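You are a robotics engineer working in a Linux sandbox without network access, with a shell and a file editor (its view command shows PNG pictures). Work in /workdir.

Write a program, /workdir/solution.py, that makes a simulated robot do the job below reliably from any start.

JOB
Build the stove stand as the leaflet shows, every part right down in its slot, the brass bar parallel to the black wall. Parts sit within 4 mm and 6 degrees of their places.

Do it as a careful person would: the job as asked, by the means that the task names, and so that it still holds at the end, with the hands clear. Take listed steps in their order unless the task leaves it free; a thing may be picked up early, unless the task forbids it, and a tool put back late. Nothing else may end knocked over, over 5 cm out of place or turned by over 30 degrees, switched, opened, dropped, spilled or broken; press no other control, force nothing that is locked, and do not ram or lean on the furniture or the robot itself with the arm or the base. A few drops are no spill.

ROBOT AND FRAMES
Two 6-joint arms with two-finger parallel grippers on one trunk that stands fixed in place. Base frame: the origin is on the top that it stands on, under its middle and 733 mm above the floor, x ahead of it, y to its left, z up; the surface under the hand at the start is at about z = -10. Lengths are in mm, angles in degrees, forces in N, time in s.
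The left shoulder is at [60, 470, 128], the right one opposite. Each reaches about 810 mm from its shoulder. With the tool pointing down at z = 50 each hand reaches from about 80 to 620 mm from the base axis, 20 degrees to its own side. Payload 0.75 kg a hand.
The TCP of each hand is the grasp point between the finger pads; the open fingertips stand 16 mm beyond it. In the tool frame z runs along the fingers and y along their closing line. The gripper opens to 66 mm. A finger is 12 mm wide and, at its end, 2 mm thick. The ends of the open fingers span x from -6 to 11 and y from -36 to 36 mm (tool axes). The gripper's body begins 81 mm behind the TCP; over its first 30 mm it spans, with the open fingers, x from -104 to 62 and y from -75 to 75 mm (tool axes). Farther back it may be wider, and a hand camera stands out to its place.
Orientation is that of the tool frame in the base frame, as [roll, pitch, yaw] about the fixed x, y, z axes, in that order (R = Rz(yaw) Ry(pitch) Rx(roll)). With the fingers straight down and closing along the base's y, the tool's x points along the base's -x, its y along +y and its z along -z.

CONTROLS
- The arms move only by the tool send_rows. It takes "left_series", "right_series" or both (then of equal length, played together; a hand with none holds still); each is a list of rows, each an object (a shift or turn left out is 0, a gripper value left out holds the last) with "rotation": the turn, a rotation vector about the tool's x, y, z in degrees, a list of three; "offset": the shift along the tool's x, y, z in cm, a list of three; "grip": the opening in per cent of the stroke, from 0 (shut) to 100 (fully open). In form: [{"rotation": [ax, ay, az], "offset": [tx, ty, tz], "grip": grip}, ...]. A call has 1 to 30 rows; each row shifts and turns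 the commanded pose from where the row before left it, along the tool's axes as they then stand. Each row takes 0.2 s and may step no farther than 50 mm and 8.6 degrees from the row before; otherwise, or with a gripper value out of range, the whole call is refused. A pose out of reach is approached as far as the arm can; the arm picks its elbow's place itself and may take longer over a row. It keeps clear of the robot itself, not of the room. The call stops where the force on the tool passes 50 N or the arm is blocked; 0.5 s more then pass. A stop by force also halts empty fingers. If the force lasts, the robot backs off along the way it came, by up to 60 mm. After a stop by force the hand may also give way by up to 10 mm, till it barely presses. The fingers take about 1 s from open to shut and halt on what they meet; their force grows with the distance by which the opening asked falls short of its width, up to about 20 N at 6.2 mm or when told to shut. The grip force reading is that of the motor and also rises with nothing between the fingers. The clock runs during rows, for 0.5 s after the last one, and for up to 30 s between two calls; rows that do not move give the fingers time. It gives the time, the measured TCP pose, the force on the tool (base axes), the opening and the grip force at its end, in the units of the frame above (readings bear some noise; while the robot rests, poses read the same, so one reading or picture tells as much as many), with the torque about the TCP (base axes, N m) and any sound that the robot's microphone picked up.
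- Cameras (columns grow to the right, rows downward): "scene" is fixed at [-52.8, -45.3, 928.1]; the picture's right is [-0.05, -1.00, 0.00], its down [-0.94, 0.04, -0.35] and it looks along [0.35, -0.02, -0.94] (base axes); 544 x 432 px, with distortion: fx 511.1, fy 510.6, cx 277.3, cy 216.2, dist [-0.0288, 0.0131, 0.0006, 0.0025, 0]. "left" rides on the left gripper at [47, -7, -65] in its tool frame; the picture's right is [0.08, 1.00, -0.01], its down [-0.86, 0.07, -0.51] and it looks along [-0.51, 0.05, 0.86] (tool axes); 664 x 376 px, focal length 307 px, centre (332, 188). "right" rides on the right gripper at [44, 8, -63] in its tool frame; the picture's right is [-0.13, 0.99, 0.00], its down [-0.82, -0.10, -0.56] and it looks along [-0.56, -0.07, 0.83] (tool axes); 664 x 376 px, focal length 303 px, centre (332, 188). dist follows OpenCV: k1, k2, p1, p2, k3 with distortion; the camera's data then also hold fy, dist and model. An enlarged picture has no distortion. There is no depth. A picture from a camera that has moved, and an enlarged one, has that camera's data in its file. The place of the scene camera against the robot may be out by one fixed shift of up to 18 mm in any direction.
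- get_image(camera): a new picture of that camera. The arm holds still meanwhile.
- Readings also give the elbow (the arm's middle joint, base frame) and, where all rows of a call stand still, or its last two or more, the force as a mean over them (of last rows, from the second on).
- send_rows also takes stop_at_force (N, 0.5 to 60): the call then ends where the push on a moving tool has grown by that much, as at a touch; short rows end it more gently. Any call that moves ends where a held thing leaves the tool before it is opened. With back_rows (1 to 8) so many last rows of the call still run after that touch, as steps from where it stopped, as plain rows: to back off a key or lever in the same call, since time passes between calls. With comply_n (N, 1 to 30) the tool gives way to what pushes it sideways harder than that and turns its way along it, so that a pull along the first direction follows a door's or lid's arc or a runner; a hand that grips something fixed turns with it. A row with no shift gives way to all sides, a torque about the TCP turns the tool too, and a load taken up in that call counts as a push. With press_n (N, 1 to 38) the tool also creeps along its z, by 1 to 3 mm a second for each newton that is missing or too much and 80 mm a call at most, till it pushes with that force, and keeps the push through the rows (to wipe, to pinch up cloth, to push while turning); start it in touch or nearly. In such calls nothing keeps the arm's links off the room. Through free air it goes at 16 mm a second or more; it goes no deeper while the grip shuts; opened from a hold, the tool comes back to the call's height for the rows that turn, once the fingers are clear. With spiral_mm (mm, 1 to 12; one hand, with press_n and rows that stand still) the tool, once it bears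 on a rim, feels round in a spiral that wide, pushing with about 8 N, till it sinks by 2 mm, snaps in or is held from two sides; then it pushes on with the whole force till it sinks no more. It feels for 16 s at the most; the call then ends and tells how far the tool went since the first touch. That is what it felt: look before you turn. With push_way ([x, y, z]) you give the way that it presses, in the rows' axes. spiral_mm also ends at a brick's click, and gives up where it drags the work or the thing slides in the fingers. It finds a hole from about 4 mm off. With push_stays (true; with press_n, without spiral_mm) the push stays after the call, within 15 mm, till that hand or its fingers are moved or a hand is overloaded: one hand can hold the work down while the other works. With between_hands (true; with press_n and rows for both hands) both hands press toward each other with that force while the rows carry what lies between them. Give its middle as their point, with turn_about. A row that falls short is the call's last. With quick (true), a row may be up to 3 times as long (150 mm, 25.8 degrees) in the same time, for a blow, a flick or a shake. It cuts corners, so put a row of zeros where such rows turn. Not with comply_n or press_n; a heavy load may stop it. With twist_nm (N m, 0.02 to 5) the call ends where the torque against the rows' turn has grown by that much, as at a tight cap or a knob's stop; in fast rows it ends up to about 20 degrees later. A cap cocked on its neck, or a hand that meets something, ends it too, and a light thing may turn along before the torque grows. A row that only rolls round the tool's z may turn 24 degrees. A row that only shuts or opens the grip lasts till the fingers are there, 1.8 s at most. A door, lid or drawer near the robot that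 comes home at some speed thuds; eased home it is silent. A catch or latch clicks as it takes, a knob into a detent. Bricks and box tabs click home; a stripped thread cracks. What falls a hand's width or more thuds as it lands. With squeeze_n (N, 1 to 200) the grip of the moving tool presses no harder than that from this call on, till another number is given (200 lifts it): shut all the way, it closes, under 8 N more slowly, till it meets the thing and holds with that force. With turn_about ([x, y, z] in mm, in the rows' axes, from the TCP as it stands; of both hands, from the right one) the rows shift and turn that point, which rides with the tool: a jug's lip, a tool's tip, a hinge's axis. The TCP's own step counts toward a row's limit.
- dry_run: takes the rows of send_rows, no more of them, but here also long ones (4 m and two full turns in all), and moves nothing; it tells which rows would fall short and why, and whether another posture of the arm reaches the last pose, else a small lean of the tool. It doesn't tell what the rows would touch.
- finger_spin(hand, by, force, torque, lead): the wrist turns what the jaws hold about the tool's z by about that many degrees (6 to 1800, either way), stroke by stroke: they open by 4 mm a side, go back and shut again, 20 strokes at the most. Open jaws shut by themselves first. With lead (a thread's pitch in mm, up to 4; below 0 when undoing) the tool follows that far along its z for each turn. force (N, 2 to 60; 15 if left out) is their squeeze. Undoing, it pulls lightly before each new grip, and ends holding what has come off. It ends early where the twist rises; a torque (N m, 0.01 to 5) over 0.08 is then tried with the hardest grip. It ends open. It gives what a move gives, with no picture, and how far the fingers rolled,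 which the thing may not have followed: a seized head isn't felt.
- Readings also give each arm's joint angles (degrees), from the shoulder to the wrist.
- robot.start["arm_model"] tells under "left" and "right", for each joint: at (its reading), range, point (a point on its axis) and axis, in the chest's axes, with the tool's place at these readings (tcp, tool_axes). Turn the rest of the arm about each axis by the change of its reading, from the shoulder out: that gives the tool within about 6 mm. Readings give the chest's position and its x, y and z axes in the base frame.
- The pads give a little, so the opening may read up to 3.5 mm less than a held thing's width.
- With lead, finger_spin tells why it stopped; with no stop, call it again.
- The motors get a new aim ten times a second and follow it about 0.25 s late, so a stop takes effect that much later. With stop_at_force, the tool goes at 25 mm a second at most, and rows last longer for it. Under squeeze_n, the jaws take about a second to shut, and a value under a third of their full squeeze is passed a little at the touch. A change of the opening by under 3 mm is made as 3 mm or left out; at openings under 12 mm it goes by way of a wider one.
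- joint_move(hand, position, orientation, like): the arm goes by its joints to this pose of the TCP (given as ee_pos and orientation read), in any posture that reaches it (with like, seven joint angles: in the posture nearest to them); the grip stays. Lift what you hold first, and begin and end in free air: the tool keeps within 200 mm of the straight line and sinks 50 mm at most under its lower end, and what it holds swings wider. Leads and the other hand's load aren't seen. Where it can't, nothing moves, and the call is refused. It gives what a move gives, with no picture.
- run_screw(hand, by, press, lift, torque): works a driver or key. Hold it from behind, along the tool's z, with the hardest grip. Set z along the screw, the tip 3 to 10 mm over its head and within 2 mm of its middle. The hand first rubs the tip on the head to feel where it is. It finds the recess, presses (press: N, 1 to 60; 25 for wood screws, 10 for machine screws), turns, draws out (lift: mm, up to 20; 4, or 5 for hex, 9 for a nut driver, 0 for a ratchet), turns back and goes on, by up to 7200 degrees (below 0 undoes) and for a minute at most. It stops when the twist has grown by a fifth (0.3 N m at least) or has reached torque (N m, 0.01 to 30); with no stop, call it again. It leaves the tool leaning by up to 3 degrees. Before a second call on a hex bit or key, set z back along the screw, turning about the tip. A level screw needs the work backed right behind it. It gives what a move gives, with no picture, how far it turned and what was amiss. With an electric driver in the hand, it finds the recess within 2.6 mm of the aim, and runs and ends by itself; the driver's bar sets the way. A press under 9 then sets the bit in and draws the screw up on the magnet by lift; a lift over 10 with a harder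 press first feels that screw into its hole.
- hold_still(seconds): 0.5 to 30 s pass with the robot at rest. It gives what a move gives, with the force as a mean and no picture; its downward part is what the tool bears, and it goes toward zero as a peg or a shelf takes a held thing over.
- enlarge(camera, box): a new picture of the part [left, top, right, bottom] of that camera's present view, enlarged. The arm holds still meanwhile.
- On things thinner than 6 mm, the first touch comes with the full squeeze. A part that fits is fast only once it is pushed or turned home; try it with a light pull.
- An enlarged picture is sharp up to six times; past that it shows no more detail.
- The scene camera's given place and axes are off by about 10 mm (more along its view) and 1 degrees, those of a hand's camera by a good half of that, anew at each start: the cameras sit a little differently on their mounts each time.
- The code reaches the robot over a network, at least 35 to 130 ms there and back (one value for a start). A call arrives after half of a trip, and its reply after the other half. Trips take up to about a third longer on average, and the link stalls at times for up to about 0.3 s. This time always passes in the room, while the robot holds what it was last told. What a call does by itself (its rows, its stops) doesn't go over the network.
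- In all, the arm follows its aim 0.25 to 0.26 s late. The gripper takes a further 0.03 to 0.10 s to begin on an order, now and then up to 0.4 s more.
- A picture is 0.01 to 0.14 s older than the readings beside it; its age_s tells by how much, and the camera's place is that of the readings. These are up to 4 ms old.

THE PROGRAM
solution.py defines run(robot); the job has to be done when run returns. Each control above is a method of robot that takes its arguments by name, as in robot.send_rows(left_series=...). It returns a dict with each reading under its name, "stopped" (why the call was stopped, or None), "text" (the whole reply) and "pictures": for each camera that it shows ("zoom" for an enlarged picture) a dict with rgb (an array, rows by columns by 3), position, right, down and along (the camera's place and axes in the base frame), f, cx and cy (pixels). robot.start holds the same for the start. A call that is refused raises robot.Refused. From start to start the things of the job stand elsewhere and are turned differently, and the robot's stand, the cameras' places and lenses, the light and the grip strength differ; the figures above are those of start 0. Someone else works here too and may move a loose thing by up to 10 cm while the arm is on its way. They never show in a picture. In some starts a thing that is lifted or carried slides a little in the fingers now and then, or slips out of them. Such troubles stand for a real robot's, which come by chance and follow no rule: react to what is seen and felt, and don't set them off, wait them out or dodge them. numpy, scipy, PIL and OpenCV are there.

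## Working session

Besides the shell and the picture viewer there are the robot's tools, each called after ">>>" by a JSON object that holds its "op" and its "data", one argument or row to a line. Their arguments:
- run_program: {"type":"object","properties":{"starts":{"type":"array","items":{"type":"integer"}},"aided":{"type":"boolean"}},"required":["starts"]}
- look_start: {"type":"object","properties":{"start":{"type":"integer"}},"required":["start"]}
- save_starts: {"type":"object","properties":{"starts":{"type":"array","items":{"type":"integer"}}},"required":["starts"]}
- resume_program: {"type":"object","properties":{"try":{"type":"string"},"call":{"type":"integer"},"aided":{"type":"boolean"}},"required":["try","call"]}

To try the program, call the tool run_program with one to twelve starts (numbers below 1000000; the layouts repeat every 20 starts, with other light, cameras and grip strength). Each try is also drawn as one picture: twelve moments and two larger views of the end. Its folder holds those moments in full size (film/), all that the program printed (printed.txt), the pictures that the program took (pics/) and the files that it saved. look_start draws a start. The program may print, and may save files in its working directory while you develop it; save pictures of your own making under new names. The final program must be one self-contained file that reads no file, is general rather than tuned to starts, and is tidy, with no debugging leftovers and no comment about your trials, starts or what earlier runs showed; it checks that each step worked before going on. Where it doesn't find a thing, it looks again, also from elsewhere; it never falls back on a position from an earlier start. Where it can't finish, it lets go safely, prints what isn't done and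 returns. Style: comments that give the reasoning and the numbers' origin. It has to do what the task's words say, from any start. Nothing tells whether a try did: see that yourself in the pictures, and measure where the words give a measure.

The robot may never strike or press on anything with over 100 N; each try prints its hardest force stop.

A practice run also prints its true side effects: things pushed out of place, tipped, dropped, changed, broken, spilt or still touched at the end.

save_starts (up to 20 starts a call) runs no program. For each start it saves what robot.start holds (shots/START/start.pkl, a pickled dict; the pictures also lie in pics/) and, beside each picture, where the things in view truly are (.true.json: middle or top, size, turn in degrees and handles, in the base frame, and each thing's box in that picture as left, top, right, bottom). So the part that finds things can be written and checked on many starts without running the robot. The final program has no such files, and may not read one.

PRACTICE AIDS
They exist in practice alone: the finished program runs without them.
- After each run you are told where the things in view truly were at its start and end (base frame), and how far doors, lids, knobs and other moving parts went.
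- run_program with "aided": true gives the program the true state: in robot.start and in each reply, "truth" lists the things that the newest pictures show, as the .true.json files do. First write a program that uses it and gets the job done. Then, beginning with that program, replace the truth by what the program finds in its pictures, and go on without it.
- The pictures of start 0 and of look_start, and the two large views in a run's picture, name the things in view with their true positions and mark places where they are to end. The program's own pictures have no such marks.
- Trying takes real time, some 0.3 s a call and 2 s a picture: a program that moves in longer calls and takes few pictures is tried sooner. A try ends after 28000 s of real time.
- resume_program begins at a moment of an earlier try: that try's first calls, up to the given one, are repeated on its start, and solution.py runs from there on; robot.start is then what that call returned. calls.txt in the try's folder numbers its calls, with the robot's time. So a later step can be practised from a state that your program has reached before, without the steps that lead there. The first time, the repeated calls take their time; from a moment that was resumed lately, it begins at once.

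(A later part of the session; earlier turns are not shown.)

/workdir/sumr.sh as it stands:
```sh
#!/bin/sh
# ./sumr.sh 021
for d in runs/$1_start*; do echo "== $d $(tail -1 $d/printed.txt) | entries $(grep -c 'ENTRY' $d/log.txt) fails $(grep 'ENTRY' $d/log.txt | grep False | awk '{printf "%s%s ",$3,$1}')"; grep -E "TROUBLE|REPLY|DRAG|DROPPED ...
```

>>> {"op": "run_program", "data": {
  "starts": [80,81,82,83,84,85,86,87,88,89]
}}

```text
start 80: the program ran to its end; ended at 773 s after 466 calls; force stops 0; side effects: none; picture: runs/026_start80/film.png
truly, at the start (base frame, mm): cast foot middle [267.0, -64.0, 1.0], turned 10.0 degrees; priming dish middle [171.0, 223.0, -3.0], turned 68.0 degrees; purple burner middle [170.0, 85.0, 6.0], turned 158.0 degrees; grooved post middle [365.0, 222.0, 36.0], turned 96.0 degrees; grooved post middle [369.0, 178.0, 36.0], turned 96.0 degrees; grooved post middle [373.0, 135.0, 36.0], turned -172.0 degrees; grooved post middle [378.0, 91.0, 36.0], turned -82.0 degrees; vented wall middle [348.0, -411.0, 26.0], turned 164.0 degrees; vented wall middle [357.0, -379.0, 26.0], turned 164.0 degrees; vented wall middle [366.0, -347.0, 26.0], turned 164.0 degrees; port wall middle [375.0, -317.0, 26.0], turned 164.0 degrees; brass cross bar middle [394.0, -252.0, 10.0], turned 164.0 degrees; steel cross bar middle [385.0, -283.0, 10.0], turned 164.0 degrees; post holder middle [371.0, 156.0, 0.0], turned -84.0 degrees; leaflet middle [538.0, 54.0, 115.0], turned -91.0 degrees; plate holder middle [371.0, -331.0, -1.0], turned -106.0 degrees
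truly, at the end (base frame, mm): cast foot middle [267.0, -47.0, 1.0], turned 20.0 degrees; priming dish middle [267.0, -48.0, 13.0], turned -37.0 degrees; purple burner middle [267.0, -49.0, 23.0], turned 147.0 degrees; grooved post middle [325.0, -74.0, 35.0], turned 20.0 degrees; grooved post middle [239.0, -105.0, 35.0], turned 109.0 degrees; grooved post middle [209.0, -19.0, 35.0], turned -161.0 degrees; grooved post middle [294.0, 11.0, 35.0], turned -71.0 degrees; vented wall middle [309.0, -32.0, 42.0], turned -70.0 degrees; vented wall middle [251.0, -5.0, 42.0], turned -160.0 degrees; vented wall middle [282.0, -90.0, 42.0], turned -160.0 degrees; port wall middle [224.0, -63.0, 42.0], turned -70.0 degrees; brass cross bar middle [267.0, -48.0, 72.0], turned -70.0 degrees; steel cross bar middle [267.0, -48.0, 72.0], turned -160.0 degrees; plate holder middle [366.0, -340.0, -1.0], turned -106.0 degrees; post holder middle [366.0, 158.0, 0.0], turned -84.0 degrees
The stand is built.

start 81: the program ran to its end; ended at 952 s after 571 calls; force stops 0; side effects: none; picture: runs/026_start81/film.png
truly, at the start (base frame, mm): cast foot middle [421.0, -88.0, 5.0], turned -92.0 degrees; priming dish middle [223.0, 110.0, 0.0], turned 136.0 degrees; purple burner middle [201.0, 9.0, 12.0], turned 35.0 degrees; grooved post middle [403.0, 249.0, 51.0], turned 97.0 degrees; grooved post middle [410.0, 192.0, 51.0], turned -80.0 degrees; grooved post middle [417.0, 135.0, 51.0], turned -80.0 degrees; grooved post middle [423.0, 78.0, 51.0], turned 97.0 degrees; vented wall middle [257.0, -464.0, 38.0], turned 163.0 degrees; vented wall middle [270.0, -423.0, 38.0], turned 163.0 degrees; vented wall middle [283.0, -381.0, 38.0], turned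 163.0 degrees; port wall middle [295.0, -342.0, 38.0], turned 163.0 degrees; brass cross bar middle [321.0, -257.0, 18.0], turned 163.0 degrees; steel cross bar middle [309.0, -298.0, 18.0], turned -17.0 degrees; post holder middle [413.0, 163.0, 4.0], turned -83.0 degrees; plate holder middle [289.0, -360.0, 3.0], turned -107.0 degrees; leaflet middle [693.0, 9.0, 134.0], turned -104.0 degrees
truly, at the end (base frame, mm): cast foot middle [250.0, -15.0, 5.0], turned -135.0 degrees; priming dish middle [251.0, -16.0, 21.0], turned 176.0 degrees; purple burner middle [250.0, -16.0, 35.0], turned -9.0 degrees; grooved post middle [251.0, -99.0, 50.0], turned -135.0 degrees; grooved post middle [250.0, 69.0, 50.0], turned -44.0 degrees; grooved post middle [166.0, -15.0, 50.0], turned -45.0 degrees; grooved post middle [335.0, -15.0, 50.0], turned 136.0 degrees; vented wall middle [292.0, 27.0, 59.0], turned 135.0 degrees; vented wall middle [294.0, -57.0, 59.0], turned -135.0 degrees; vented wall middle [209.0, -58.0, 59.0], turned -45.0 degrees; port wall middle [209.0, 26.0, 59.0], turned -135.0 degrees; brass cross bar middle [251.0, -15.0, 98.0], turned -134.0 degrees; steel cross bar middle [251.0, -14.0, 98.0], turned 136.0 degrees; plate holder middle [286.0, -366.0, 3.0], turned -107.0 degrees; post holder middle [406.0, 169.0, 4.0], turned -82.0 degrees
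The stand is built.

start 82: the program ran to its end; ended at 757 s after 479 calls; force stops 0; side effects: none; picture: runs/026_start82/film.png
truly, at the start (base frame, mm): cast foot middle [270.0, 16.0, 8.0], turned 4.0 degrees; priming dish middle [509.0, 213.0, 4.0], turned -127.0 degrees; purple burner middle [225.0, 238.0, 15.0], turned 58.0 degrees; grooved post middle [392.0, 328.0, 50.0], turned -11.0 degrees; grooved post middle [376.0, 280.0, 50.0], turned 72.0 degrees; grooved post middle [360.0, 231.0, 50.0], turned 72.0 degrees; grooved post middle [345.0, 182.0, 50.0], turned 72.0 degrees; vented wall middle [266.0, -334.0, 38.0], turned -167.0 degrees; vented wall middle [258.0, -297.0, 38.0], turned -167.0 degrees; vented wall middle [249.0, -259.0, 38.0], turned -167.0 degrees; port wall middle [241.0, -223.0, 38.0], turned -167.0 degrees; brass cross bar middle [223.0, -145.0, 20.0], turned -167.0 degrees; steel cross bar middle [231.0, -183.0, 20.0], turned -167.0 degrees; post holder middle [368.0, 255.0, 7.0], turned -108.0 degrees; plate holder middle [245.0, -240.0, 6.0], turned -77.0 degrees; leaflet middle [575.0, -70.0, 128.0], turned -103.0 degrees
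truly, at the end (base frame, mm): cast foot middle [261.0, -6.0, 8.0], turned 7.0 degrees; priming dish middle [261.0, -6.0, 23.0], turned -179.0 degrees; purple burner middle [261.0, -6.0, 35.0], turned 95.0 degrees; grooved post middle [320.0, -52.0, 49.0], turned 97.0 degrees; grooved post middle [215.0, -65.0, 49.0], turned 7.0 degrees; grooved post middle [308.0, 53.0, 49.0], turned 7.0 degrees; grooved post middle [202.0, 41.0, 49.0], turned 6.0 degrees; vented wall middle [254.0, 47.0, 57.0], turned 7.0 degrees; vented wall middle [314.0, 1.0, 57.0], turned 97.0 degrees; vented wall middle [268.0, -59.0, 57.0], turned -172.0 degrees; port wall middle [207.0, -13.0, 57.0], turned -83.0 degrees; brass cross bar middle [262.0, -6.0, 91.0], turned -83.0 degrees; steel cross bar middle [261.0, -6.0, 91.0], turned -173.0 degrees; post holder middle [364.0, 256.0, 7.0], turned -107.0 degrees; plate holder middle [245.0, -242.0, 6.0], turned -77.0 degrees
The stand is built.

start 83: the program ran to its end; ended at 818 s after 497 calls; force stops 0; side effects: none; picture: runs/026_start83/film.png
truly, at the start (base frame, mm): cast foot middle [225.0, 63.0, 10.0], turned 76.0 degrees; priming dish middle [286.0, 240.0, 6.0], turned -148.0 degrees; purple burner middle [365.0, -65.0, 16.0], turned 161.0 degrees; grooved post middle [442.0, 282.0, 51.0], turned 58.0 degrees; grooved post middle [420.0, 236.0, 51.0], turned 149.0 degrees; grooved post middle [399.0, 190.0, 51.0], turned 65.0 degrees; grooved post middle [377.0, 144.0, 51.0], turned 161.0 degrees; vented wall middle [228.0, -330.0, 39.0], turned 166.0 degrees; vented wall middle [238.0, -292.0, 39.0], turned 166.0 degrees; vented wall middle [247.0, -255.0, 39.0], turned 166.0 degrees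; port wall middle [257.0, -218.0, 39.0], turned 166.0 degrees; brass cross bar middle [276.0, -143.0, 21.0], turned 166.0 degrees; steel cross bar middle [267.0, -180.0, 21.0], turned 166.0 degrees; post holder middle [409.0, 213.0, 9.0], turned -115.0 degrees; plate holder middle [252.0, -236.0, 8.0], turned -104.0 degrees; leaflet middle [648.0, 28.0, 136.0], turned -112.0 degrees
truly, at the end (base frame, mm): cast foot middle [188.0, 7.0, 10.0], turned 95.0 degrees; priming dish middle [188.0, 8.0, 24.0], turned -114.0 degrees; purple burner middle [188.0, 9.0, 36.0], turned -43.0 degrees; grooved post middle [140.0, -50.0, 50.0], turned 5.0 degrees; grooved post middle [245.0, -41.0, 50.0], turned 5.0 degrees; grooved post middle [236.0, 64.0, 50.0], turned 5.0 degrees; grooved post middle [131.0, 55.0, 50.0], turned 94.0 degrees; vented wall middle [183.0, 59.0, 58.0], turned -175.0 degrees; vented wall middle [240.0, 12.0, 58.0], turned -85.0 degrees; vented wall middle [192.0, -46.0, 58.0], turned -175.0 degrees; port wall middle [135.0, 3.0, 57.0], turned -85.0 degrees; brass cross bar middle [187.0, 8.0, 92.0], turned -85.0 degrees; steel cross bar middle [187.0, 7.0, 92.0], turned -175.0 degrees; plate holder middle [252.0, -237.0, 8.0], turned -104.0 degrees; post holder middle [407.0, 215.0, 9.0], turned -115.0 degrees
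The stand is built.

start 84: the program ran to its end; ended at 764 s after 457 calls; force stops 0; side effects: none; picture: runs/026_start84/film.png
truly, at the start (base frame, mm): cast foot middle [233.0, 3.0, 3.0], turned -176.0 degrees; priming dish middle [430.0, 11.0, -1.0], turned -2.0 degrees; purple burner middle [227.0, 182.0, 8.0], turned -29.0 degrees; grooved post middle [328.0, 344.0, 41.0], turned 101.0 degrees; grooved post middle [337.0, 298.0, 41.0], turned 101.0 degrees; grooved post middle [346.0, 252.0, 41.0], turned -169.0 degrees; grooved post middle [354.0, 206.0, 41.0], turned 101.0 degrees; vented wall middle [246.0, -305.0, 30.0], turned 148.0 degrees; vented wall middle [264.0, -274.0, 30.0], turned 148.0 degrees; vented wall middle [283.0, -244.0, 30.0], turned -31.0 degrees; port wall middle [301.0, -215.0, 30.0], turned 148.0 degrees; brass cross bar middle [340.0, -153.0, 13.0], turned 148.0 degrees; steel cross bar middle [321.0, -183.0, 13.0], turned 148.0 degrees; plate holder middle [293.0, -229.0, 1.0], turned -122.0 degrees; leaflet middle [579.0, -78.0, 124.0], turned -100.0 degrees; post holder middle [341.0, 275.0, 2.0], turned -79.0 degrees
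truly, at the end (base frame, mm): cast foot middle [233.0, 3.0, 3.0], turned -176.0 degrees; priming dish middle [233.0, 2.0, 16.0], turned 88.0 degrees; purple burner middle [232.0, 2.0, 27.0], turned -22.0 degrees; grooved post middle [188.0, -49.0, 40.0], turned 4.0 degrees; grooved post middle [279.0, 55.0, 40.0], turned 4.0 degrees; grooved post middle [182.0, 48.0, 40.0], turned -176.0 degrees; grooved post middle [285.0, -43.0, 40.0], turned 94.0 degrees; vented wall middle [231.0, 51.0, 47.0], turned 4.0 degrees; vented wall middle [281.0, 7.0, 47.0], turned -86.0 degrees; vented wall middle [236.0, -46.0, 47.0], turned 4.0 degrees; port wall middle [185.0, 0.0, 47.0], turned -86.0 degrees; brass cross bar middle [234.0, 3.0, 79.0], turned -87.0 degrees; steel cross bar middle [234.0, 3.0, 79.0], turned -176.0 degrees; post holder middle [337.0, 275.0, 2.0], turned -80.0 degrees; plate holder middle [287.0, -237.0, 1.0], turned -122.0 degrees
The stand is built.

start 85: the program ran to its end; ended at 747 s after 461 calls; force stops 0; side effects: none; picture: runs/026_start85/film.png
truly, at the start (base frame, mm): cast foot middle [185.0, 61.0, 8.0], turned -69.0 degrees; priming dish middle [164.0, 254.0, 4.0], turned 169.0 degrees; purple burner middle [355.0, 39.0, 13.0], turned -81.0 degrees; grooved post middle [377.0, 327.0, 47.0], turned 77.0 degrees; grooved post middle [366.0, 280.0, 47.0], turned 77.0 degrees; grooved post middle [355.0, 233.0, 47.0], turned 77.0 degrees; grooved post middle [344.0, 186.0, 47.0], turned 161.0 degrees; vented wall middle [267.0, -312.0, 36.0], turned 166.0 degrees; vented wall middle [276.0, -276.0, 36.0], turned 166.0 degrees; vented wall middle [285.0, -240.0, 36.0], turned 166.0 degrees; port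 wall middle [294.0, -205.0, 36.0], turned 166.0 degrees; brass cross bar middle [312.0, -134.0, 18.0], turned 166.0 degrees; steel cross bar middle [303.0, -169.0, 18.0], turned 166.0 degrees; post holder middle [361.0, 257.0, 7.0], turned -103.0 degrees; leaflet middle [586.0, 135.0, 125.0], turned -93.0 degrees; plate holder middle [289.0, -223.0, 6.0], turned -104.0 degrees
truly, at the end (base frame, mm): cast foot middle [175.0, 28.0, 8.0], turned -66.0 degrees; priming dish middle [174.0, 28.0, 21.0], turned 169.0 degrees; purple burner middle [173.0, 28.0, 33.0], turned -86.0 degrees; grooved post middle [150.0, -38.0, 46.0], turned 25.0 degrees; grooved post middle [241.0, 4.0, 46.0], turned 24.0 degrees; grooved post middle [108.0, 53.0, 46.0], turned 24.0 degrees; grooved post middle [199.0, 95.0, 46.0], turned 115.0 degrees; vented wall middle [154.0, 74.0, 53.0], turned -156.0 degrees; vented wall middle [220.0, 49.0, 53.0], turned 115.0 degrees; vented wall middle [196.0, -17.0, 53.0], turned -155.0 degrees; port wall middle [128.0, 9.0, 53.0], turned -65.0 degrees; brass cross bar middle [175.0, 30.0, 86.0], turned -65.0 degrees; steel cross bar middle [175.0, 30.0, 86.0], turned -156.0 degrees; post holder middle [359.0, 258.0, 7.0], turned -103.0 degrees; plate holder middle [288.0, -226.0, 6.0], turned -105.0 degrees
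The stand is built.

start 86: the program ran to its end; ended at 729 s after 450 calls; force stops 0; side effects: none; picture: runs/026_start86/film.png
truly, at the start (base frame, mm): cast foot middle [276.0, 18.0, 5.0], turned 22.0 degrees; priming dish middle [388.0, 102.0, 1.0], turned 10.0 degrees; purple burner middle [150.0, 275.0, 11.0], turned -116.0 degrees; grooved post middle [348.0, 326.0, 46.0], turned 104.0 degrees; grooved post middle [360.0, 277.0, 46.0], turned 104.0 degrees; grooved post middle [373.0, 228.0, 46.0], turned 104.0 degrees; grooved post middle [385.0, 178.0, 46.0], turned -161.0 degrees; vented wall middle [414.0, -363.0, 34.0], turned -143.0 degrees; vented wall middle [391.0, -331.0, 34.0], turned -143.0 degrees; vented wall middle [368.0, -300.0, 34.0], turned -143.0 degrees; port wall middle [345.0, -269.0, 34.0], turned -143.0 degrees; brass cross bar middle [299.0, -207.0, 16.0], turned -143.0 degrees; steel cross bar middle [322.0, -238.0, 16.0], turned -143.0 degrees; plate holder middle [356.0, -285.0, 3.0], turned -53.0 degrees; post holder middle [366.0, 252.0, 4.0], turned -76.0 degrees; leaflet middle [699.0, -8.0, 140.0], turned -77.0 degrees
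truly, at the end (base frame, mm): cast foot middle [276.0, 18.0, 5.0], turned 22.0 degrees; priming dish middle [276.0, 17.0, 19.0], turned 68.0 degrees; purple burner middle [276.0, 18.0, 31.0], turned -124.0 degrees; grooved post middle [304.0, 87.0, 45.0], turned 23.0 degrees; grooved post middle [206.0, 46.0, 45.0], turned 112.0 degrees; grooved post middle [247.0, -52.0, 45.0], turned 113.0 degrees; grooved post middle [344.0, -11.0, 45.0], turned -157.0 degrees; vented wall middle [295.0, -33.0, 53.0], turned -157.0 degrees; vented wall middle [254.0, 65.0, 53.0], turned 22.0 degrees; vented wall middle [324.0, 37.0, 53.0], turned 112.0 degrees; port wall middle [226.0, -3.0, 53.0], turned -67.0 degrees; brass cross bar middle [275.0, 17.0, 87.0], turned -68.0 degrees; steel cross bar middle [275.0, 17.0, 87.0], turned -158.0 degrees; plate holder middle [356.0, -286.0, 3.0], turned -53.0 degrees; post holder middle [366.0, 253.0, 4.0], turned -76.0 degrees
The stand is built.

start 87: the program ran to its end; ended at 814 s after 470 calls; force stops 0; side effects: none; picture: runs/026_start87/film.png
truly, at the start (base frame, mm): cast foot middle [193.0, -54.0, 11.0], turned -167.0 degrees; priming dish middle [317.0, 187.0, 6.0], turned -123.0 degrees; purple burner middle [576.0, 395.0, 17.0], turned -70.0 degrees; grooved post middle [452.0, 181.0, 54.0], turned 104.0 degrees; grooved post middle [470.0, 130.0, 54.0], turned 110.0 degrees; grooved post middle [489.0, 80.0, 54.0], turned -63.0 degrees; grooved post middle [508.0, 29.0, 54.0], turned 110.0 degrees; vented wall middle [425.0, -332.0, 42.0], turned 5.0 degrees; vented wall middle [421.0, -291.0, 42.0], turned -174.0 degrees; vented wall middle [417.0, -250.0, 42.0], turned -174.0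 degrees; port wall middle [413.0, -209.0, 42.0], turned -174.0 degrees; brass cross bar middle [405.0, -128.0, 22.0], turned -174.0 degrees; steel cross bar middle [409.0, -168.0, 22.0], turned 6.0 degrees; plate holder middle [415.0, -230.0, 8.0], turned -84.0 degrees; leaflet middle [673.0, -62.0, 131.0], turned -100.0 degrees
truly, at the end (base frame, mm): cast foot middle [193.0, -54.0, 11.0], turned -167.0 degrees; priming dish middle [193.0, -55.0, 26.0], turned -171.0 degrees; purple burner middle [193.0, -55.0, 39.0], turned -148.0 degrees; grooved post middle [260.0, -96.0, 53.0], turned 103.0 degrees; grooved post middle [151.0, -122.0, 53.0], turned 103.0 degrees; grooved post middle [235.0, 14.0, 53.0], turned -166.0 degrees; grooved post middle [125.0, -13.0, 53.0], turned 12.0 degrees; vented wall middle [180.0, 0.0, 61.0], turned 13.0 degrees; vented wall middle [248.0, -40.0, 61.0], turned -77.0 degrees; vented wall middle [207.0, -109.0, 61.0], turned -166.0 degrees; port wall middle [139.0, -67.0, 61.0], turned -77.0 degrees; brass cross bar middle [194.0, -52.0, 98.0], turned -76.0 degrees; steel cross bar middle [194.0, -53.0, 98.0], turned 14.0 degrees; plate holder middle [414.0, -237.0, 8.0], turned -85.0 degrees
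The stand is built.

start 88: the program ran to its end; ended at 850 s after 510 calls; force stops 0; side effects: none; picture: runs/026_start88/film.png
truly, at the start (base frame, mm): cast foot middle [340.0, 83.0, 9.0], turned 101.0 degrees; priming dish middle [214.0, 203.0, 6.0], turned -167.0 degrees; purple burner middle [253.0, 351.0, 14.0], turned 162.0 degrees; grooved post middle [427.0, 334.0, 45.0], turned 78.0 degrees; grooved post middle [417.0, 291.0, 45.0], turned 78.0 degrees; grooved post middle [408.0, 248.0, 45.0], turned 78.0 degrees; grooved post middle [399.0, 204.0, 45.0], turned 78.0 degrees; vented wall middle [383.0, -238.0, 35.0], turned -178.0 degrees; vented wall middle [382.0, -204.0, 35.0], turned -178.0 degrees; vented wall middle [381.0, -170.0, 35.0], turned -178.0 degrees; port wall middle [380.0, -138.0, 35.0], turned -178.0 degrees; brass cross bar middle [377.0, -70.0, 19.0], turned -178.0 degrees; steel cross bar middle [378.0, -103.0, 19.0], turned -178.0 degrees; post holder middle [413.0, 269.0, 8.0], turned -102.0 degrees; plate holder middle [380.0, -154.0, 7.0], turned -88.0 degrees; leaflet middle [595.0, 59.0, 116.0], turned -80.0 degrees
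truly, at the end (base frame, mm): cast foot middle [223.0, -17.0, 9.0], turned 173.0 degrees; priming dish middle [223.0, -16.0, 21.0], turned -79.0 degrees; purple burner middle [223.0, -15.0, 32.0], turned -144.0 degrees; grooved post middle [172.0, -57.0, 44.0], turned -7.0 degrees; grooved post middle [183.0, 35.0, 44.0], turned -7.0 degrees; grooved post middle [274.0, 23.0, 44.0], turned -7.0 degrees; grooved post middle [264.0, -68.0, 44.0], turned -97.0 degrees; vented wall middle [229.0, 29.0, 51.0], turned -7.0 degrees; vented wall middle [269.0, -22.0, 51.0], turned -96.0 degrees; vented wall middle [218.0, -62.0, 51.0], turned 173.0 degrees; port wall middle [178.0, -11.0, 51.0], turned -97.0 degrees; brass cross bar middle [223.0, -16.0, 81.0], turned -97.0 degrees; steel cross bar middle [223.0, -17.0, 81.0], turned 173.0 degrees; post holder middle [408.0, 272.0, 8.0], turned -102.0 degrees; plate holder middle [376.0, -162.0, 7.0], turned -88.0 degrees
The stand is built.

start 89: the program ran to its end; ended at 681 s after 434 calls; force stops 0; side effects: none; picture: runs/026_start89/film.png
truly, at the start (base frame, mm): cast foot middle [213.0, -1.0, 11.0], turned -172.0 degrees; priming dish middle [361.0, -5.0, 7.0], turned -85.0 degrees; purple burner middle [267.0, 259.0, 16.0], turned -93.0 degrees; grooved post middle [398.0, 334.0, 48.0], turned 87.0 degrees; grooved post middle [396.0, 288.0, 48.0], turned 87.0 degrees; grooved post middle [394.0, 242.0, 48.0], turned 87.0 degrees; grooved post middle [391.0, 196.0, 48.0], turned 87.0 degrees; vented wall middle [306.0, -318.0, 37.0], turned -168.0 degrees; vented wall middle [298.0, -283.0, 37.0], turned -168.0 degrees; vented wall middle [291.0, -249.0, 37.0], turned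 -168.0 degrees; port wall middle [284.0, -217.0, 37.0], turned -168.0 degrees; brass cross bar middle [269.0, -147.0, 21.0], turned -168.0 degrees; steel cross bar middle [276.0, -181.0, 21.0], turned -168.0 degrees; post holder middle [395.0, 265.0, 10.0], turned -93.0 degrees; plate holder middle [287.0, -232.0, 9.0], turned -78.0 degrees; leaflet middle [558.0, -17.0, 130.0], turned -95.0 degrees
truly, at the end (base frame, mm): cast foot middle [213.0, -1.0, 11.0], turned -172.0 degrees; priming dish middle [212.0, -1.0, 24.0], turned -108.0 degrees; purple burner middle [213.0, -2.0, 35.0], turned -114.0 degrees; grooved post middle [268.0, -41.0, 47.0], turned 8.0 degrees; grooved post middle [173.0, -55.0, 47.0], turned 9.0 degrees; grooved post middle [254.0, 54.0, 47.0], turned 9.0 degrees; grooved post middle [159.0, 40.0, 47.0], turned 7.0 degrees; vented wall middle [206.0, 46.0, 54.0], turned 9.0 degrees; vented wall middle [260.0, 6.0, 54.0], turned -82.0 degrees; vented wall middle [221.0, -48.0, 54.0], turned -171.0 degrees; port wall middle [165.0, -8.0, 54.0], turned -82.0 degrees; brass cross bar middle [234.0, -93.0, 1.0], turned -161.0 degrees; steel cross bar middle [278.0, -191.0, 21.0], turned -168.0 degrees; post holder middle [391.0, 267.0, 10.0], turned -92.0 degrees; plate holder middle [289.0, -243.0, 9.0], turned -78.0 degrees
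Not done: no arm can bring the brass bar to its place.
Parts still to be fitted: brass bar, steel bar
```

```bash
cd /workdir && ./sumr.sh 026; awk '/CHECKPOINT 10/{p=1} p' runs/026_start89/log.txt | cut -c1-200
```

```text
== runs/026_start80 The stand is built. | entries 12 fails 
[137] DRAG 8.43 -12 23.16 left [45.12 45.12 11.28] [-2.2  21.36  0.01 -0.02 -0.    9.49]
== runs/026_start81 The stand is built. | entries 14 fails post[332] 
[141] DRAG 138.89 33.64 426.97 right [-59.28 -59.28  14.82] [-142.12   38.89   -0.28    0.05   -0.09  -40.53]
[160] DRAG 94.94 -12 383.55 left [-59.28 -59.28  14.82] [-149.63    8.51   -0.42    0.1     0.05  -33.66]
[181] DRAG 50.88 -11.62 264.47 left [-59.28 -59.28  14.82] [-116.17   -1.57   -0.35    0.08   -0.07  -26.61]
[200] DRAG 8.42 -0.59 20.4 right [ 59.28 -59.28  14.82] [ 3.83 -8.26  0.03  0.01 -0.   -1.43]
== runs/026_start82 The stand is built. | entries 12 fails 
[134] DRAG 18.83 -11.59 41.98 right [-52.93 -52.93  13.23] [-13.7  -24.9   -0.05  -0.    -0.01   3.73]
[402] REPLY 633.8 stopped in row 7 (right hand): the held thing left the tool; the commanded pose is now the measured one []
[403] TROUBLE stopped in row 7 (right hand): the held thing left the tool
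== runs/026_start83 The stand is built. | entries 13 fails 
[137] DRAG 76.56 -12 31.75 right [-52.32  52.32  13.08] [-86.5   20.72  -0.35  -0.08  -0.05  17.75]
[366] TROUBLE the red wall isn't right down in its place
== runs/026_start84 The stand is built. | entries 12 fails 
== runs/026_start85 The stand is built. | entries 13 fails post[228] 
[133] DRAG 21.16 -12 32.5 right [-50.12 -50.12  12.53] [-24.99 -30.87  -0.     0.    -0.     1.96]
== runs/026_start86 The stand is built. | entries 12 fails 
== runs/026_start87 The stand is built. | entries 12 fails 
== runs/026_start88 The stand is built. | entries 13 fails post[245] 
[132] DRAG 81.63 5.43 258.14 right [-45.8   45.8   11.45] [-140.38  -51.88   -0.19   -0.12    0.15   50.6 ]
[154] DRAG 54.83 -12 121.37 right [-45.8   45.8   11.45] [-112.34  -14.86   -0.11   -0.03   -0.08   36.05]
[173] DRAG 43.22 -12 5.24 right [-45.8   45.8   11.45] [-49.59   7.41   0.04   0.01   0.01  14.72]
== runs/026_start89 Parts still to be fitted: brass bar, steel bar | entries 10 fails 
[398] REPLY 628.5 stopped in row 7 (right hand): the held thing left the tool; the commanded pose is now the measured one []
[399] TROUBLE stopped in row 7 (right hand): the held thing left the tool
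[412] TROUBLE no arm can bring the brass bar to its place
[416] TROUBLE no arm can bring the brass bar to its place
[420] TROUBLE no arm can bring the brass bar to its place
[424] TROUBLE no arm can bring the brass bar to its place
[428] TROUBLE no arm can bring the brass bar to its place
[386] CHECKPOINT 10 606.4
[386] seated? brass bar [-158.07  -35.68  -70.05] [ -2.93   2.75 -86.66]
[386] PLAN brass bar right 0.35 -0.0
[387] route right 150 22 30
[388] watch 1.95 1.93
[390]     plate holder [ 1.55 -1.53  2.15 -0.09  1.83 -0.02] sup 0.96 158
[391]     brass bar [-0.03 -0.99  0.64 -2.98 -0.06  0.02] sup 0.99 161
[395] at [-0.77 -0.89 -1.1  -0.19  0.27 -0.21]
[396] shut [-1.42 -1.26 -0.48 -0.1   0.05 -0.4 ] 1.2 2.29
[397] route right 150 22 30
[398] REPLY 628.5 stopped in row 7 (right hand): the held thing left the tool; the commanded pose is now the measured one []
[399] TROUBLE stopped in row 7 (right hand): the held thing left the tool
[406] route right 0 22 30
[408]     plate holder [ 3.44 -1.04 -1.13  0.25  0.41  0.04] sup 0.98 317
[408] route right 0 22 30
[410]     plate holder [ 3.44 -1.55  0.19  0.11  0.8   0.04] sup 0.98 294
[410] route right 0 22 30
[412]     plate holder [ 3.53 -0.17 -1.16  0.22  0.5  -0.01] sup 0.98 310
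[412]     brass bar [  1.31   3.43 -12.54   8.42  -0.01   0.12] sup 0.98 307
[412]     brass bar [-1.32  0.9  -0.86  5.8  -0.23 -0.02] sup 0.55 446
[412] seated? brass bar [-159.67  -35.55  -77.16] [  2.91  -2.72 -86.54]
[412] TROUBLE no arm can bring the brass bar to its place
[416] seated? brass bar [-159.67  -35.55  -77.16] [  2.91  -2.72 -86.54]
[416] TROUBLE no arm can bring the brass bar to its place
[420] seated? brass bar [-159.67  -35.55  -77.16] [  2.91  -2.72 -86.54]
[420] TROUBLE no arm can bring the brass bar to its place
[424] seated? brass bar [-159.67  -35.55  -77.16] [  2.91  -2.72 -86.54]
[424] TROUBLE no arm can bring the brass bar to its place
[428] seated? brass bar [-159.67  -35.55  -77.16] [  2.91  -2.72 -86.54]
[428] TROUBLE no arm can bring the brass bar to its place
[432] route left 0 22 30
[433] route right 0 22 30
```

View /workdir/runs/026_start89/film.png

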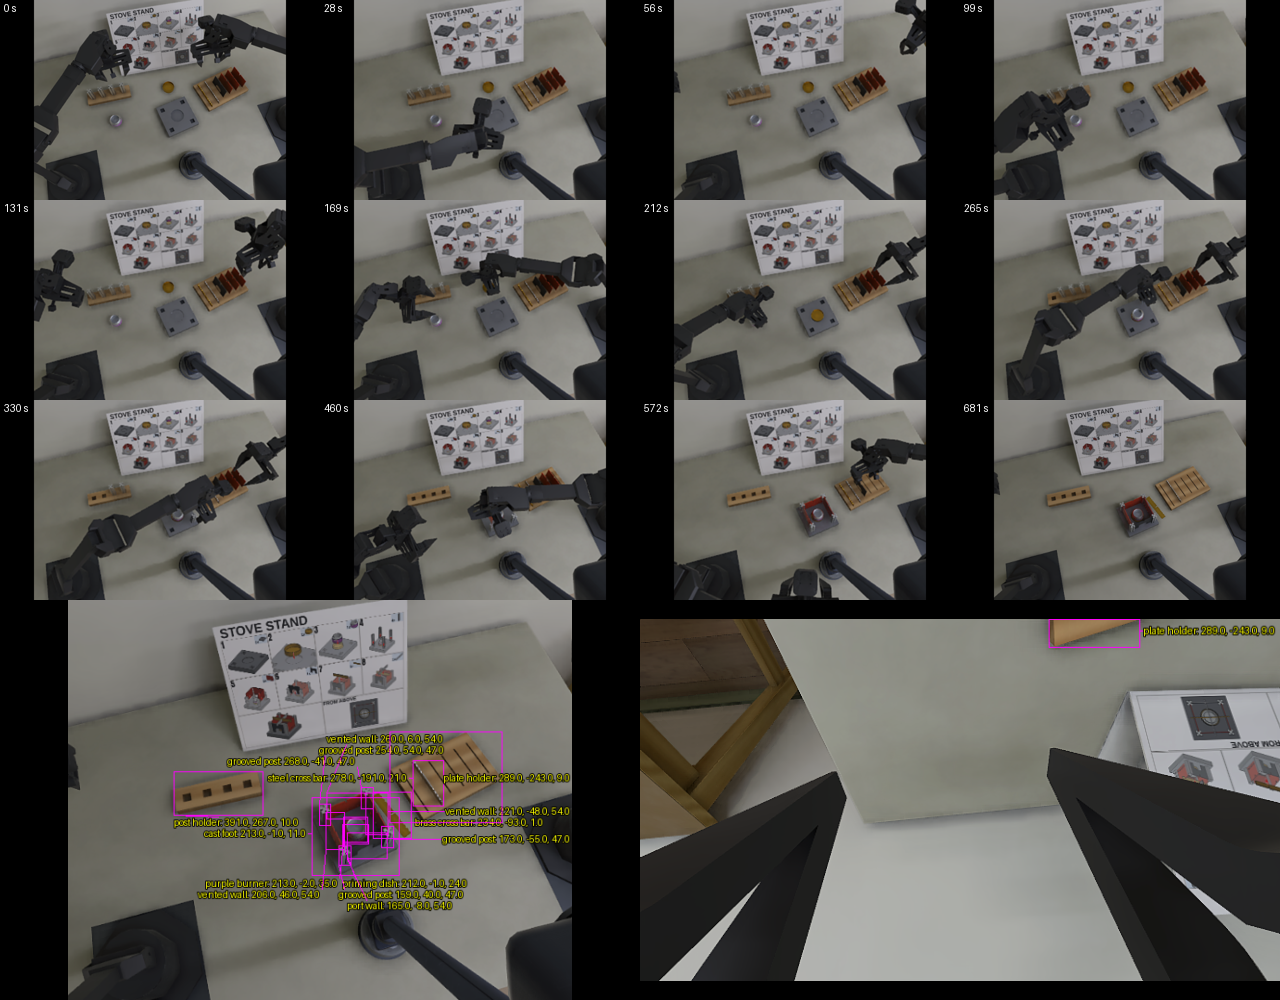

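```bash
cd /workdir && awk '/^\[39[0-9]\]|^\[4[0-4][0-9]\]/' runs/026_start82/log.txt | cut -c1-160 | head -70; echo; echo ======; awk '/^\[3[5-8][0-9]\]/' runs/026_start83/log.txt | cut -c1-160 | tail -n +15 | head -90
```

```text
[391]     foot [ 0.25 -0.35  0.53 -0.3  -0.01 -0.26] sup 0.77 347
[392]     foot [ 0.1  -0.64 -0.5  -0.05 -0.26 -0.19] sup 0.92 458
[392]     black wall [-0.91  0.23 -0.04 -0.91  0.23  0.02] sup 0.85 261
[392] seated? black wall [-0.77  0.8  -0.04] [-0.91  0.23  0.02]
[392] CHECKPOINT 10 616.0
[392] seated? brass bar [-135.73   54.11  -69.75] [ -0.18   0.42 -83.69]
[392] PLAN brass bar right 0.31 -0.0
[393] route right 150 17.36 30
[394] watch 1.94 1.94
[396]     plate holder [-0.47  0.03 -0.08  0.01 -0.29 -0.11] sup 0.95 182
[397]     brass bar [-0.83  0.42 -0.36  0.63  0.01  0.02] sup 0.99 180
[400] at [-0.99 -0.37 -1.21 -0.07 -0.01 -0.09]
[401] shut [-0.35 -0.64  0.08  0.21  0.13 -0.09] 1.9 2.54
[402] REPLY 633.8 stopped in row 7 (right hand): the held thing left the tool; the commanded pose is now the measured one []
[403] TROUBLE stopped in row 7 (right hand): the held thing left the tool
[410] route right 0 22 30
[412]     plate holder [ 1.07 -0.39 -0.18  0.45  0.44  0.26] sup 0.88 275
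[412] route right 0 22 30
[414]     plate holder [ 1.11 -0.66  0.97  0.02  0.12  0.18] sup 0.99 291
[414] route right 0 22 30
[416]     plate holder [ 1.78 -0.55  0.82  0.09  0.17  0.26] sup 0.99 315
[416]     brass bar [ 2.37  0.62  0.62  2.4  -0.26 -0.24] sup 0.75 382
[416]     brass bar [ 1.44 -0.9   0.88 10.73  0.03 -0.  ] sup 0.74 600
[416] seated? brass bar [-134.51   52.53  -70.08] [  1.85  -1.8  -84.01]
[416] PLAN brass bar right 0.23 -0.0
[417] route right 0 19.57 30
[418] watch 1.94 1.94
[420]     plate holder [ 1.06  0.26  0.06 -0.07  0.    0.2 ] sup 0.94 165
[421]     brass bar [-1.39 -0.12 -0.25 -0.65  0.15  0.04] sup 0.99 172
[424] at [-0.83 -0.82 -0.08  0.32 -0.3  -0.31]
[425] shut [-0.56 -0.59  0.25  0.2  -0.13 -0.1 ] 1.9 2.54
[426] route right 150 22 30
[427] watch 1.94 1.94
[428]     foot [ 0.17  0.44 -0.29  0.23 -0.24  0.11] sup 0.76 309
[429]     foot [ 0.03 -1.17 -0.44 -0.22  0.07 -0.32] sup 0.87 437
[429]     brass bar [  1.45   0.39 -10.45   0.6   -0.19   0.38] sup 0.85 270
[429]     brass bar [ 1.43  0.36 -2.49  0.54 -0.18  0.36] sup 0.84 249
[429]     brass bar [ 1.49  0.38  5.51  0.51 -0.18  0.35] sup 0.86 287
[429] grip bar [-0.78 -0.    2.29 -0.54 -0.05 -0.36] [0.85, 0.84, 0.86]
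[431]     foot [ 0.11 -0.19  0.1  -0.2  -0.03  0.11] sup 0.7 235
[432]     foot [-0.08 -0.82 -0.3  -0.08  0.03 -0.38] sup 0.9 449
[432]     brass bar [ 0.41  0.38 -8.02  0.34 -0.21  0.48] sup 0.91 258
[432]     brass bar [ 0.2   0.25 -0.14  0.34 -0.15  0.38] sup 0.92 276
[432] grip bar [-0.91 -0.02  2.46 -0.34 -0.2  -0.38] [0.91, 0.92]
[432]     red wall [0.34 0.16 0.02 0.17 0.23 0.15] sup 0.99 145
[432]     red wall [-0.31  0.12 -0.    0.1   0.2  -0.15] sup 0.78 154
[432] tops wall [array([52.92,  1.23,  0.14]), array([-52.92,   0.77,  -0.65])]
[432]     red wall [-0.17 -0.02  0.01 -0.03  0.19 -0.08] sup 0.69 169
[432]     black wall [ 0.18  0.53  0.    0.44 -0.25  0.36] sup 0.86 188
[432] tops wall [array([  0.57, -52.92,   1.2 ]), array([-0.75, 54.29, -0.05])]
[433]   align [-0.13 -0.5   0.16] -0.73 0.79
[433] aligned [-0.47  0.21  3.26  0.39  0.04  0.16] [0. 0. 0.]
[434] ENTRY bar True [-0.55  0.07 -7.7   0.29 -0.05  0.14] [0.2 1.8 1.3]
[435] down [ -0.3   -0.25 -11.4    0.3   -0.05   0.17] 12.21 0.82 [0.1 1.2 1.8]
[436]     foot [ 0.02 -0.18 -0.08  0.05  0.05  0.07] sup 0.72 228
[437]     foot [-0.13 -0.64 -0.3  -0.09  0.01 -0.44] sup 0.9 448
[437]     brass bar [-0.6   0.75  0.68  0.26 -0.03  0.36] sup 0.92 284
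[437]     brass bar [-0.18  0.15  0.23  0.29  0.03 -0.  ] sup 0.92 278
[437] home? 0.92 0.92
[441]     foot [ 0.16  0.26  0.1   0.22 -0.06 -0.18] sup 0.8 400
[442]     foot [-0.33 -0.81 -0.43 -0.26  0.09 -0.27] sup 0.88 442
[442]     brass bar [-0.31  0.84 -0.02 -0.    0.06  0.46] sup 0.96 410
[442] seated? brass bar [-0.3   0.84 -0.02] [-0.    0.06  0.46]
[442] CHECKPOINT 11 688.4
[442] seated? steel bar [ -50.33 -173.82  -70.16] [1.41 0.45 6.21]
[442] PLAN steel bar right 0.06 -0.0
[443] route right 150 22 30
[444] watch 1.96 1.9
[446]     plate holder [ 0.85  0.29 -0.31 -0.05 -0.09  0.03] sup 1.0 98
[447]     steel bar [-0.54  0.11  1.    0.4  -0.04  0.12] sup 1.0 131

======
[353] grip wall [ 1.34 -0.07 -0.83  0.03  0.16 -0.2 ] [0.9, 0.9, 0.9, 0.63, 0.64]
[353]     post [-0.11 -0.31  0.11  0.09  0.1  -0.63] sup 0.94 271
[353]     post [ 0.09 -0.14 -0.08 -0.03  0.07 -0.03] sup 0.82 259
[353] tops post [array([51.53, -0.47,  0.28]), array([-53.38,  -0.76,  -0.13])]
[353] aligned [ 0.42 -0.28  4.45  0.16  0.05  0.1 ] [0. 0. 0.]
[354] ENTRY wall True [ 0.64  0.15 -5.68  0.05 -0.05  0.08] [-0.2  0.2  1.6]
[355] down [  0.85  -0.03 -27.73   0.05   0.05   0.02] 74.46 0 [0.2 0.6 2.2]
[356] down [  1.27  -0.04 -50.02   0.03  -0.06  -0.04] 74.46 0 [-0.3  1.   2. ]
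[357] down [  1.34   0.46 -72.31   0.02  -0.07  -0.09] 74.46 0 [-0.6  0.5  1.9]
[358] down [  1.65   0.27 -73.92   0.02  -0.07  -0.09] 74.46 0.53 [-0.7  0.4  2.3]
[359]     foot [ 0.2  -0.64 -1.24 -0.12 -0.11 -0.02] sup 0.86 114
[360]     foot [-1.39 -0.2   1.18 -0.03 -0.58  0.1 ] sup 0.92 350
[360]     red wall [-0.   -0.42  0.43 -0.03 -0.15 -0.01] sup 0.86 147
[360]     red wall [-0.02  0.   -0.05 -0.01 -0.4   0.  ] sup 0.87 149
[360] home? 0.86 0.87
[365]     foot [ 0.02  0.54  0.8  -0.06 -0.2  -0.33] sup 0.8 244
[366]     foot [-0.65 -0.66 -0.04 -0.   -0.47  0.46] sup 0.94 385
[366]     red wall [-3.17 -0.61  0.09  0.52 -0.47  0.32] sup 0.82 314
[366] seated? red wall [-3.46 -0.93  0.09] [ 0.52 -0.47  0.32]
[366] TROUBLE the red wall isn't right down in its place
[370] seated? red wall [-3.46 -0.93  0.09] [ 0.52 -0.47  0.32]
[370] PLAN red wall right 0.1 -0.0
[371] route right 0 22 30
[372] watch 1.54 1.62
[374]     foot [ 0.35 -0.21 -0.34  0.14 -0.4   0.24] sup 0.81 300
[375]     red wall [ 0.68  0.02 -0.72  0.02  0.1  -0.06] sup 0.78 164
[378] at [ 0.81  0.07 -0.68  0.09  0.11  0.1 ]
[379] shut [ 0.49  0.24 -0.37  0.1   0.01  0.11] 1.3 2.52
[382] route right 0 22 30
[383] watch 1.54 1.62
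[384]     foot [-0.76  0.53  1.07  0.14  0.47  0.1 ] sup 0.87 244
[385]     foot [-0.87 -1.37 -1.22 -0.39 -0.48  0.18] sup 0.88 402
[385]     red wall [ 3.75  0.22 -6.62  0.59  0.37  0.31] sup 0.77 298
[385]     red wall [3.65 0.1  1.36 0.58 0.23 0.32] sup 0.75 286
[385]     red wall [ 3.54 -0.08  9.32  0.58  0.33  0.3 ] sup 0.78 297
[385]     red wall [ 3.24  0.15  7.85 -0.32  0.23  0.05] sup 0.66 248
[385]     red wall [ 2.82  0.55  5.07 -1.01  0.17 -0.07] sup 0.57 218
[385] grip wall [-4.37 -0.46 -0.97 -0.58  0.23 -0.32] [0.77, 0.75, 0.78, 0.66, 0.57]
[387]     foot [-0.4  -0.21 -0.04  0.09  0.21  0.09] sup 0.88 234
[388]     foot [-0.41 -1.07 -1.1  -0.44 -0.69  0.09] sup 0.91 412
[388]     red wall [ 0.16  0.17 -8.08 -0.01  0.05  0.41] sup 0.8 303
[388]     red wall [ 0.08  0.01 -0.08 -0.02  0.01  0.44] sup 0.8 304
[388]     red wall [ 0.14 -0.12  8.15  0.07 -0.64  0.3 ] sup 0.78 287
[388]     red wall [-0.28  0.19  4.93 -0.47  0.09  0.16] sup 0.67 248
[388]     red wall [-0.83  0.2   9.32 -0.72  0.65  0.28] sup 0.64 234
[388] grip wall [-4.47  0.05 -0.89  0.02  0.24 -0.44] [0.8, 0.8, 0.78, 0.67, 0.64]
[388]     post [ 0.04 -0.2   0.05 -0.07  0.01 -0.14] sup 0.95 285
[388]     post [-0.37 -0.08 -0.09 -0.15  0.28 -0.2 ] sup 0.84 288
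[388] tops post [array([51.48, -0.37,  0.34]), array([-53.22,  -0.84,  -0.22])]
[388] aligned [ 0.09  0.03  7.55 -0.18 -0.21 -0.24] [0. 0. 0.]
[389] ENTRY wall True [-0.03 -0.18 -7.49 -0.18 -0.22 -0.19] [-0.6  0.7  2.1]
```

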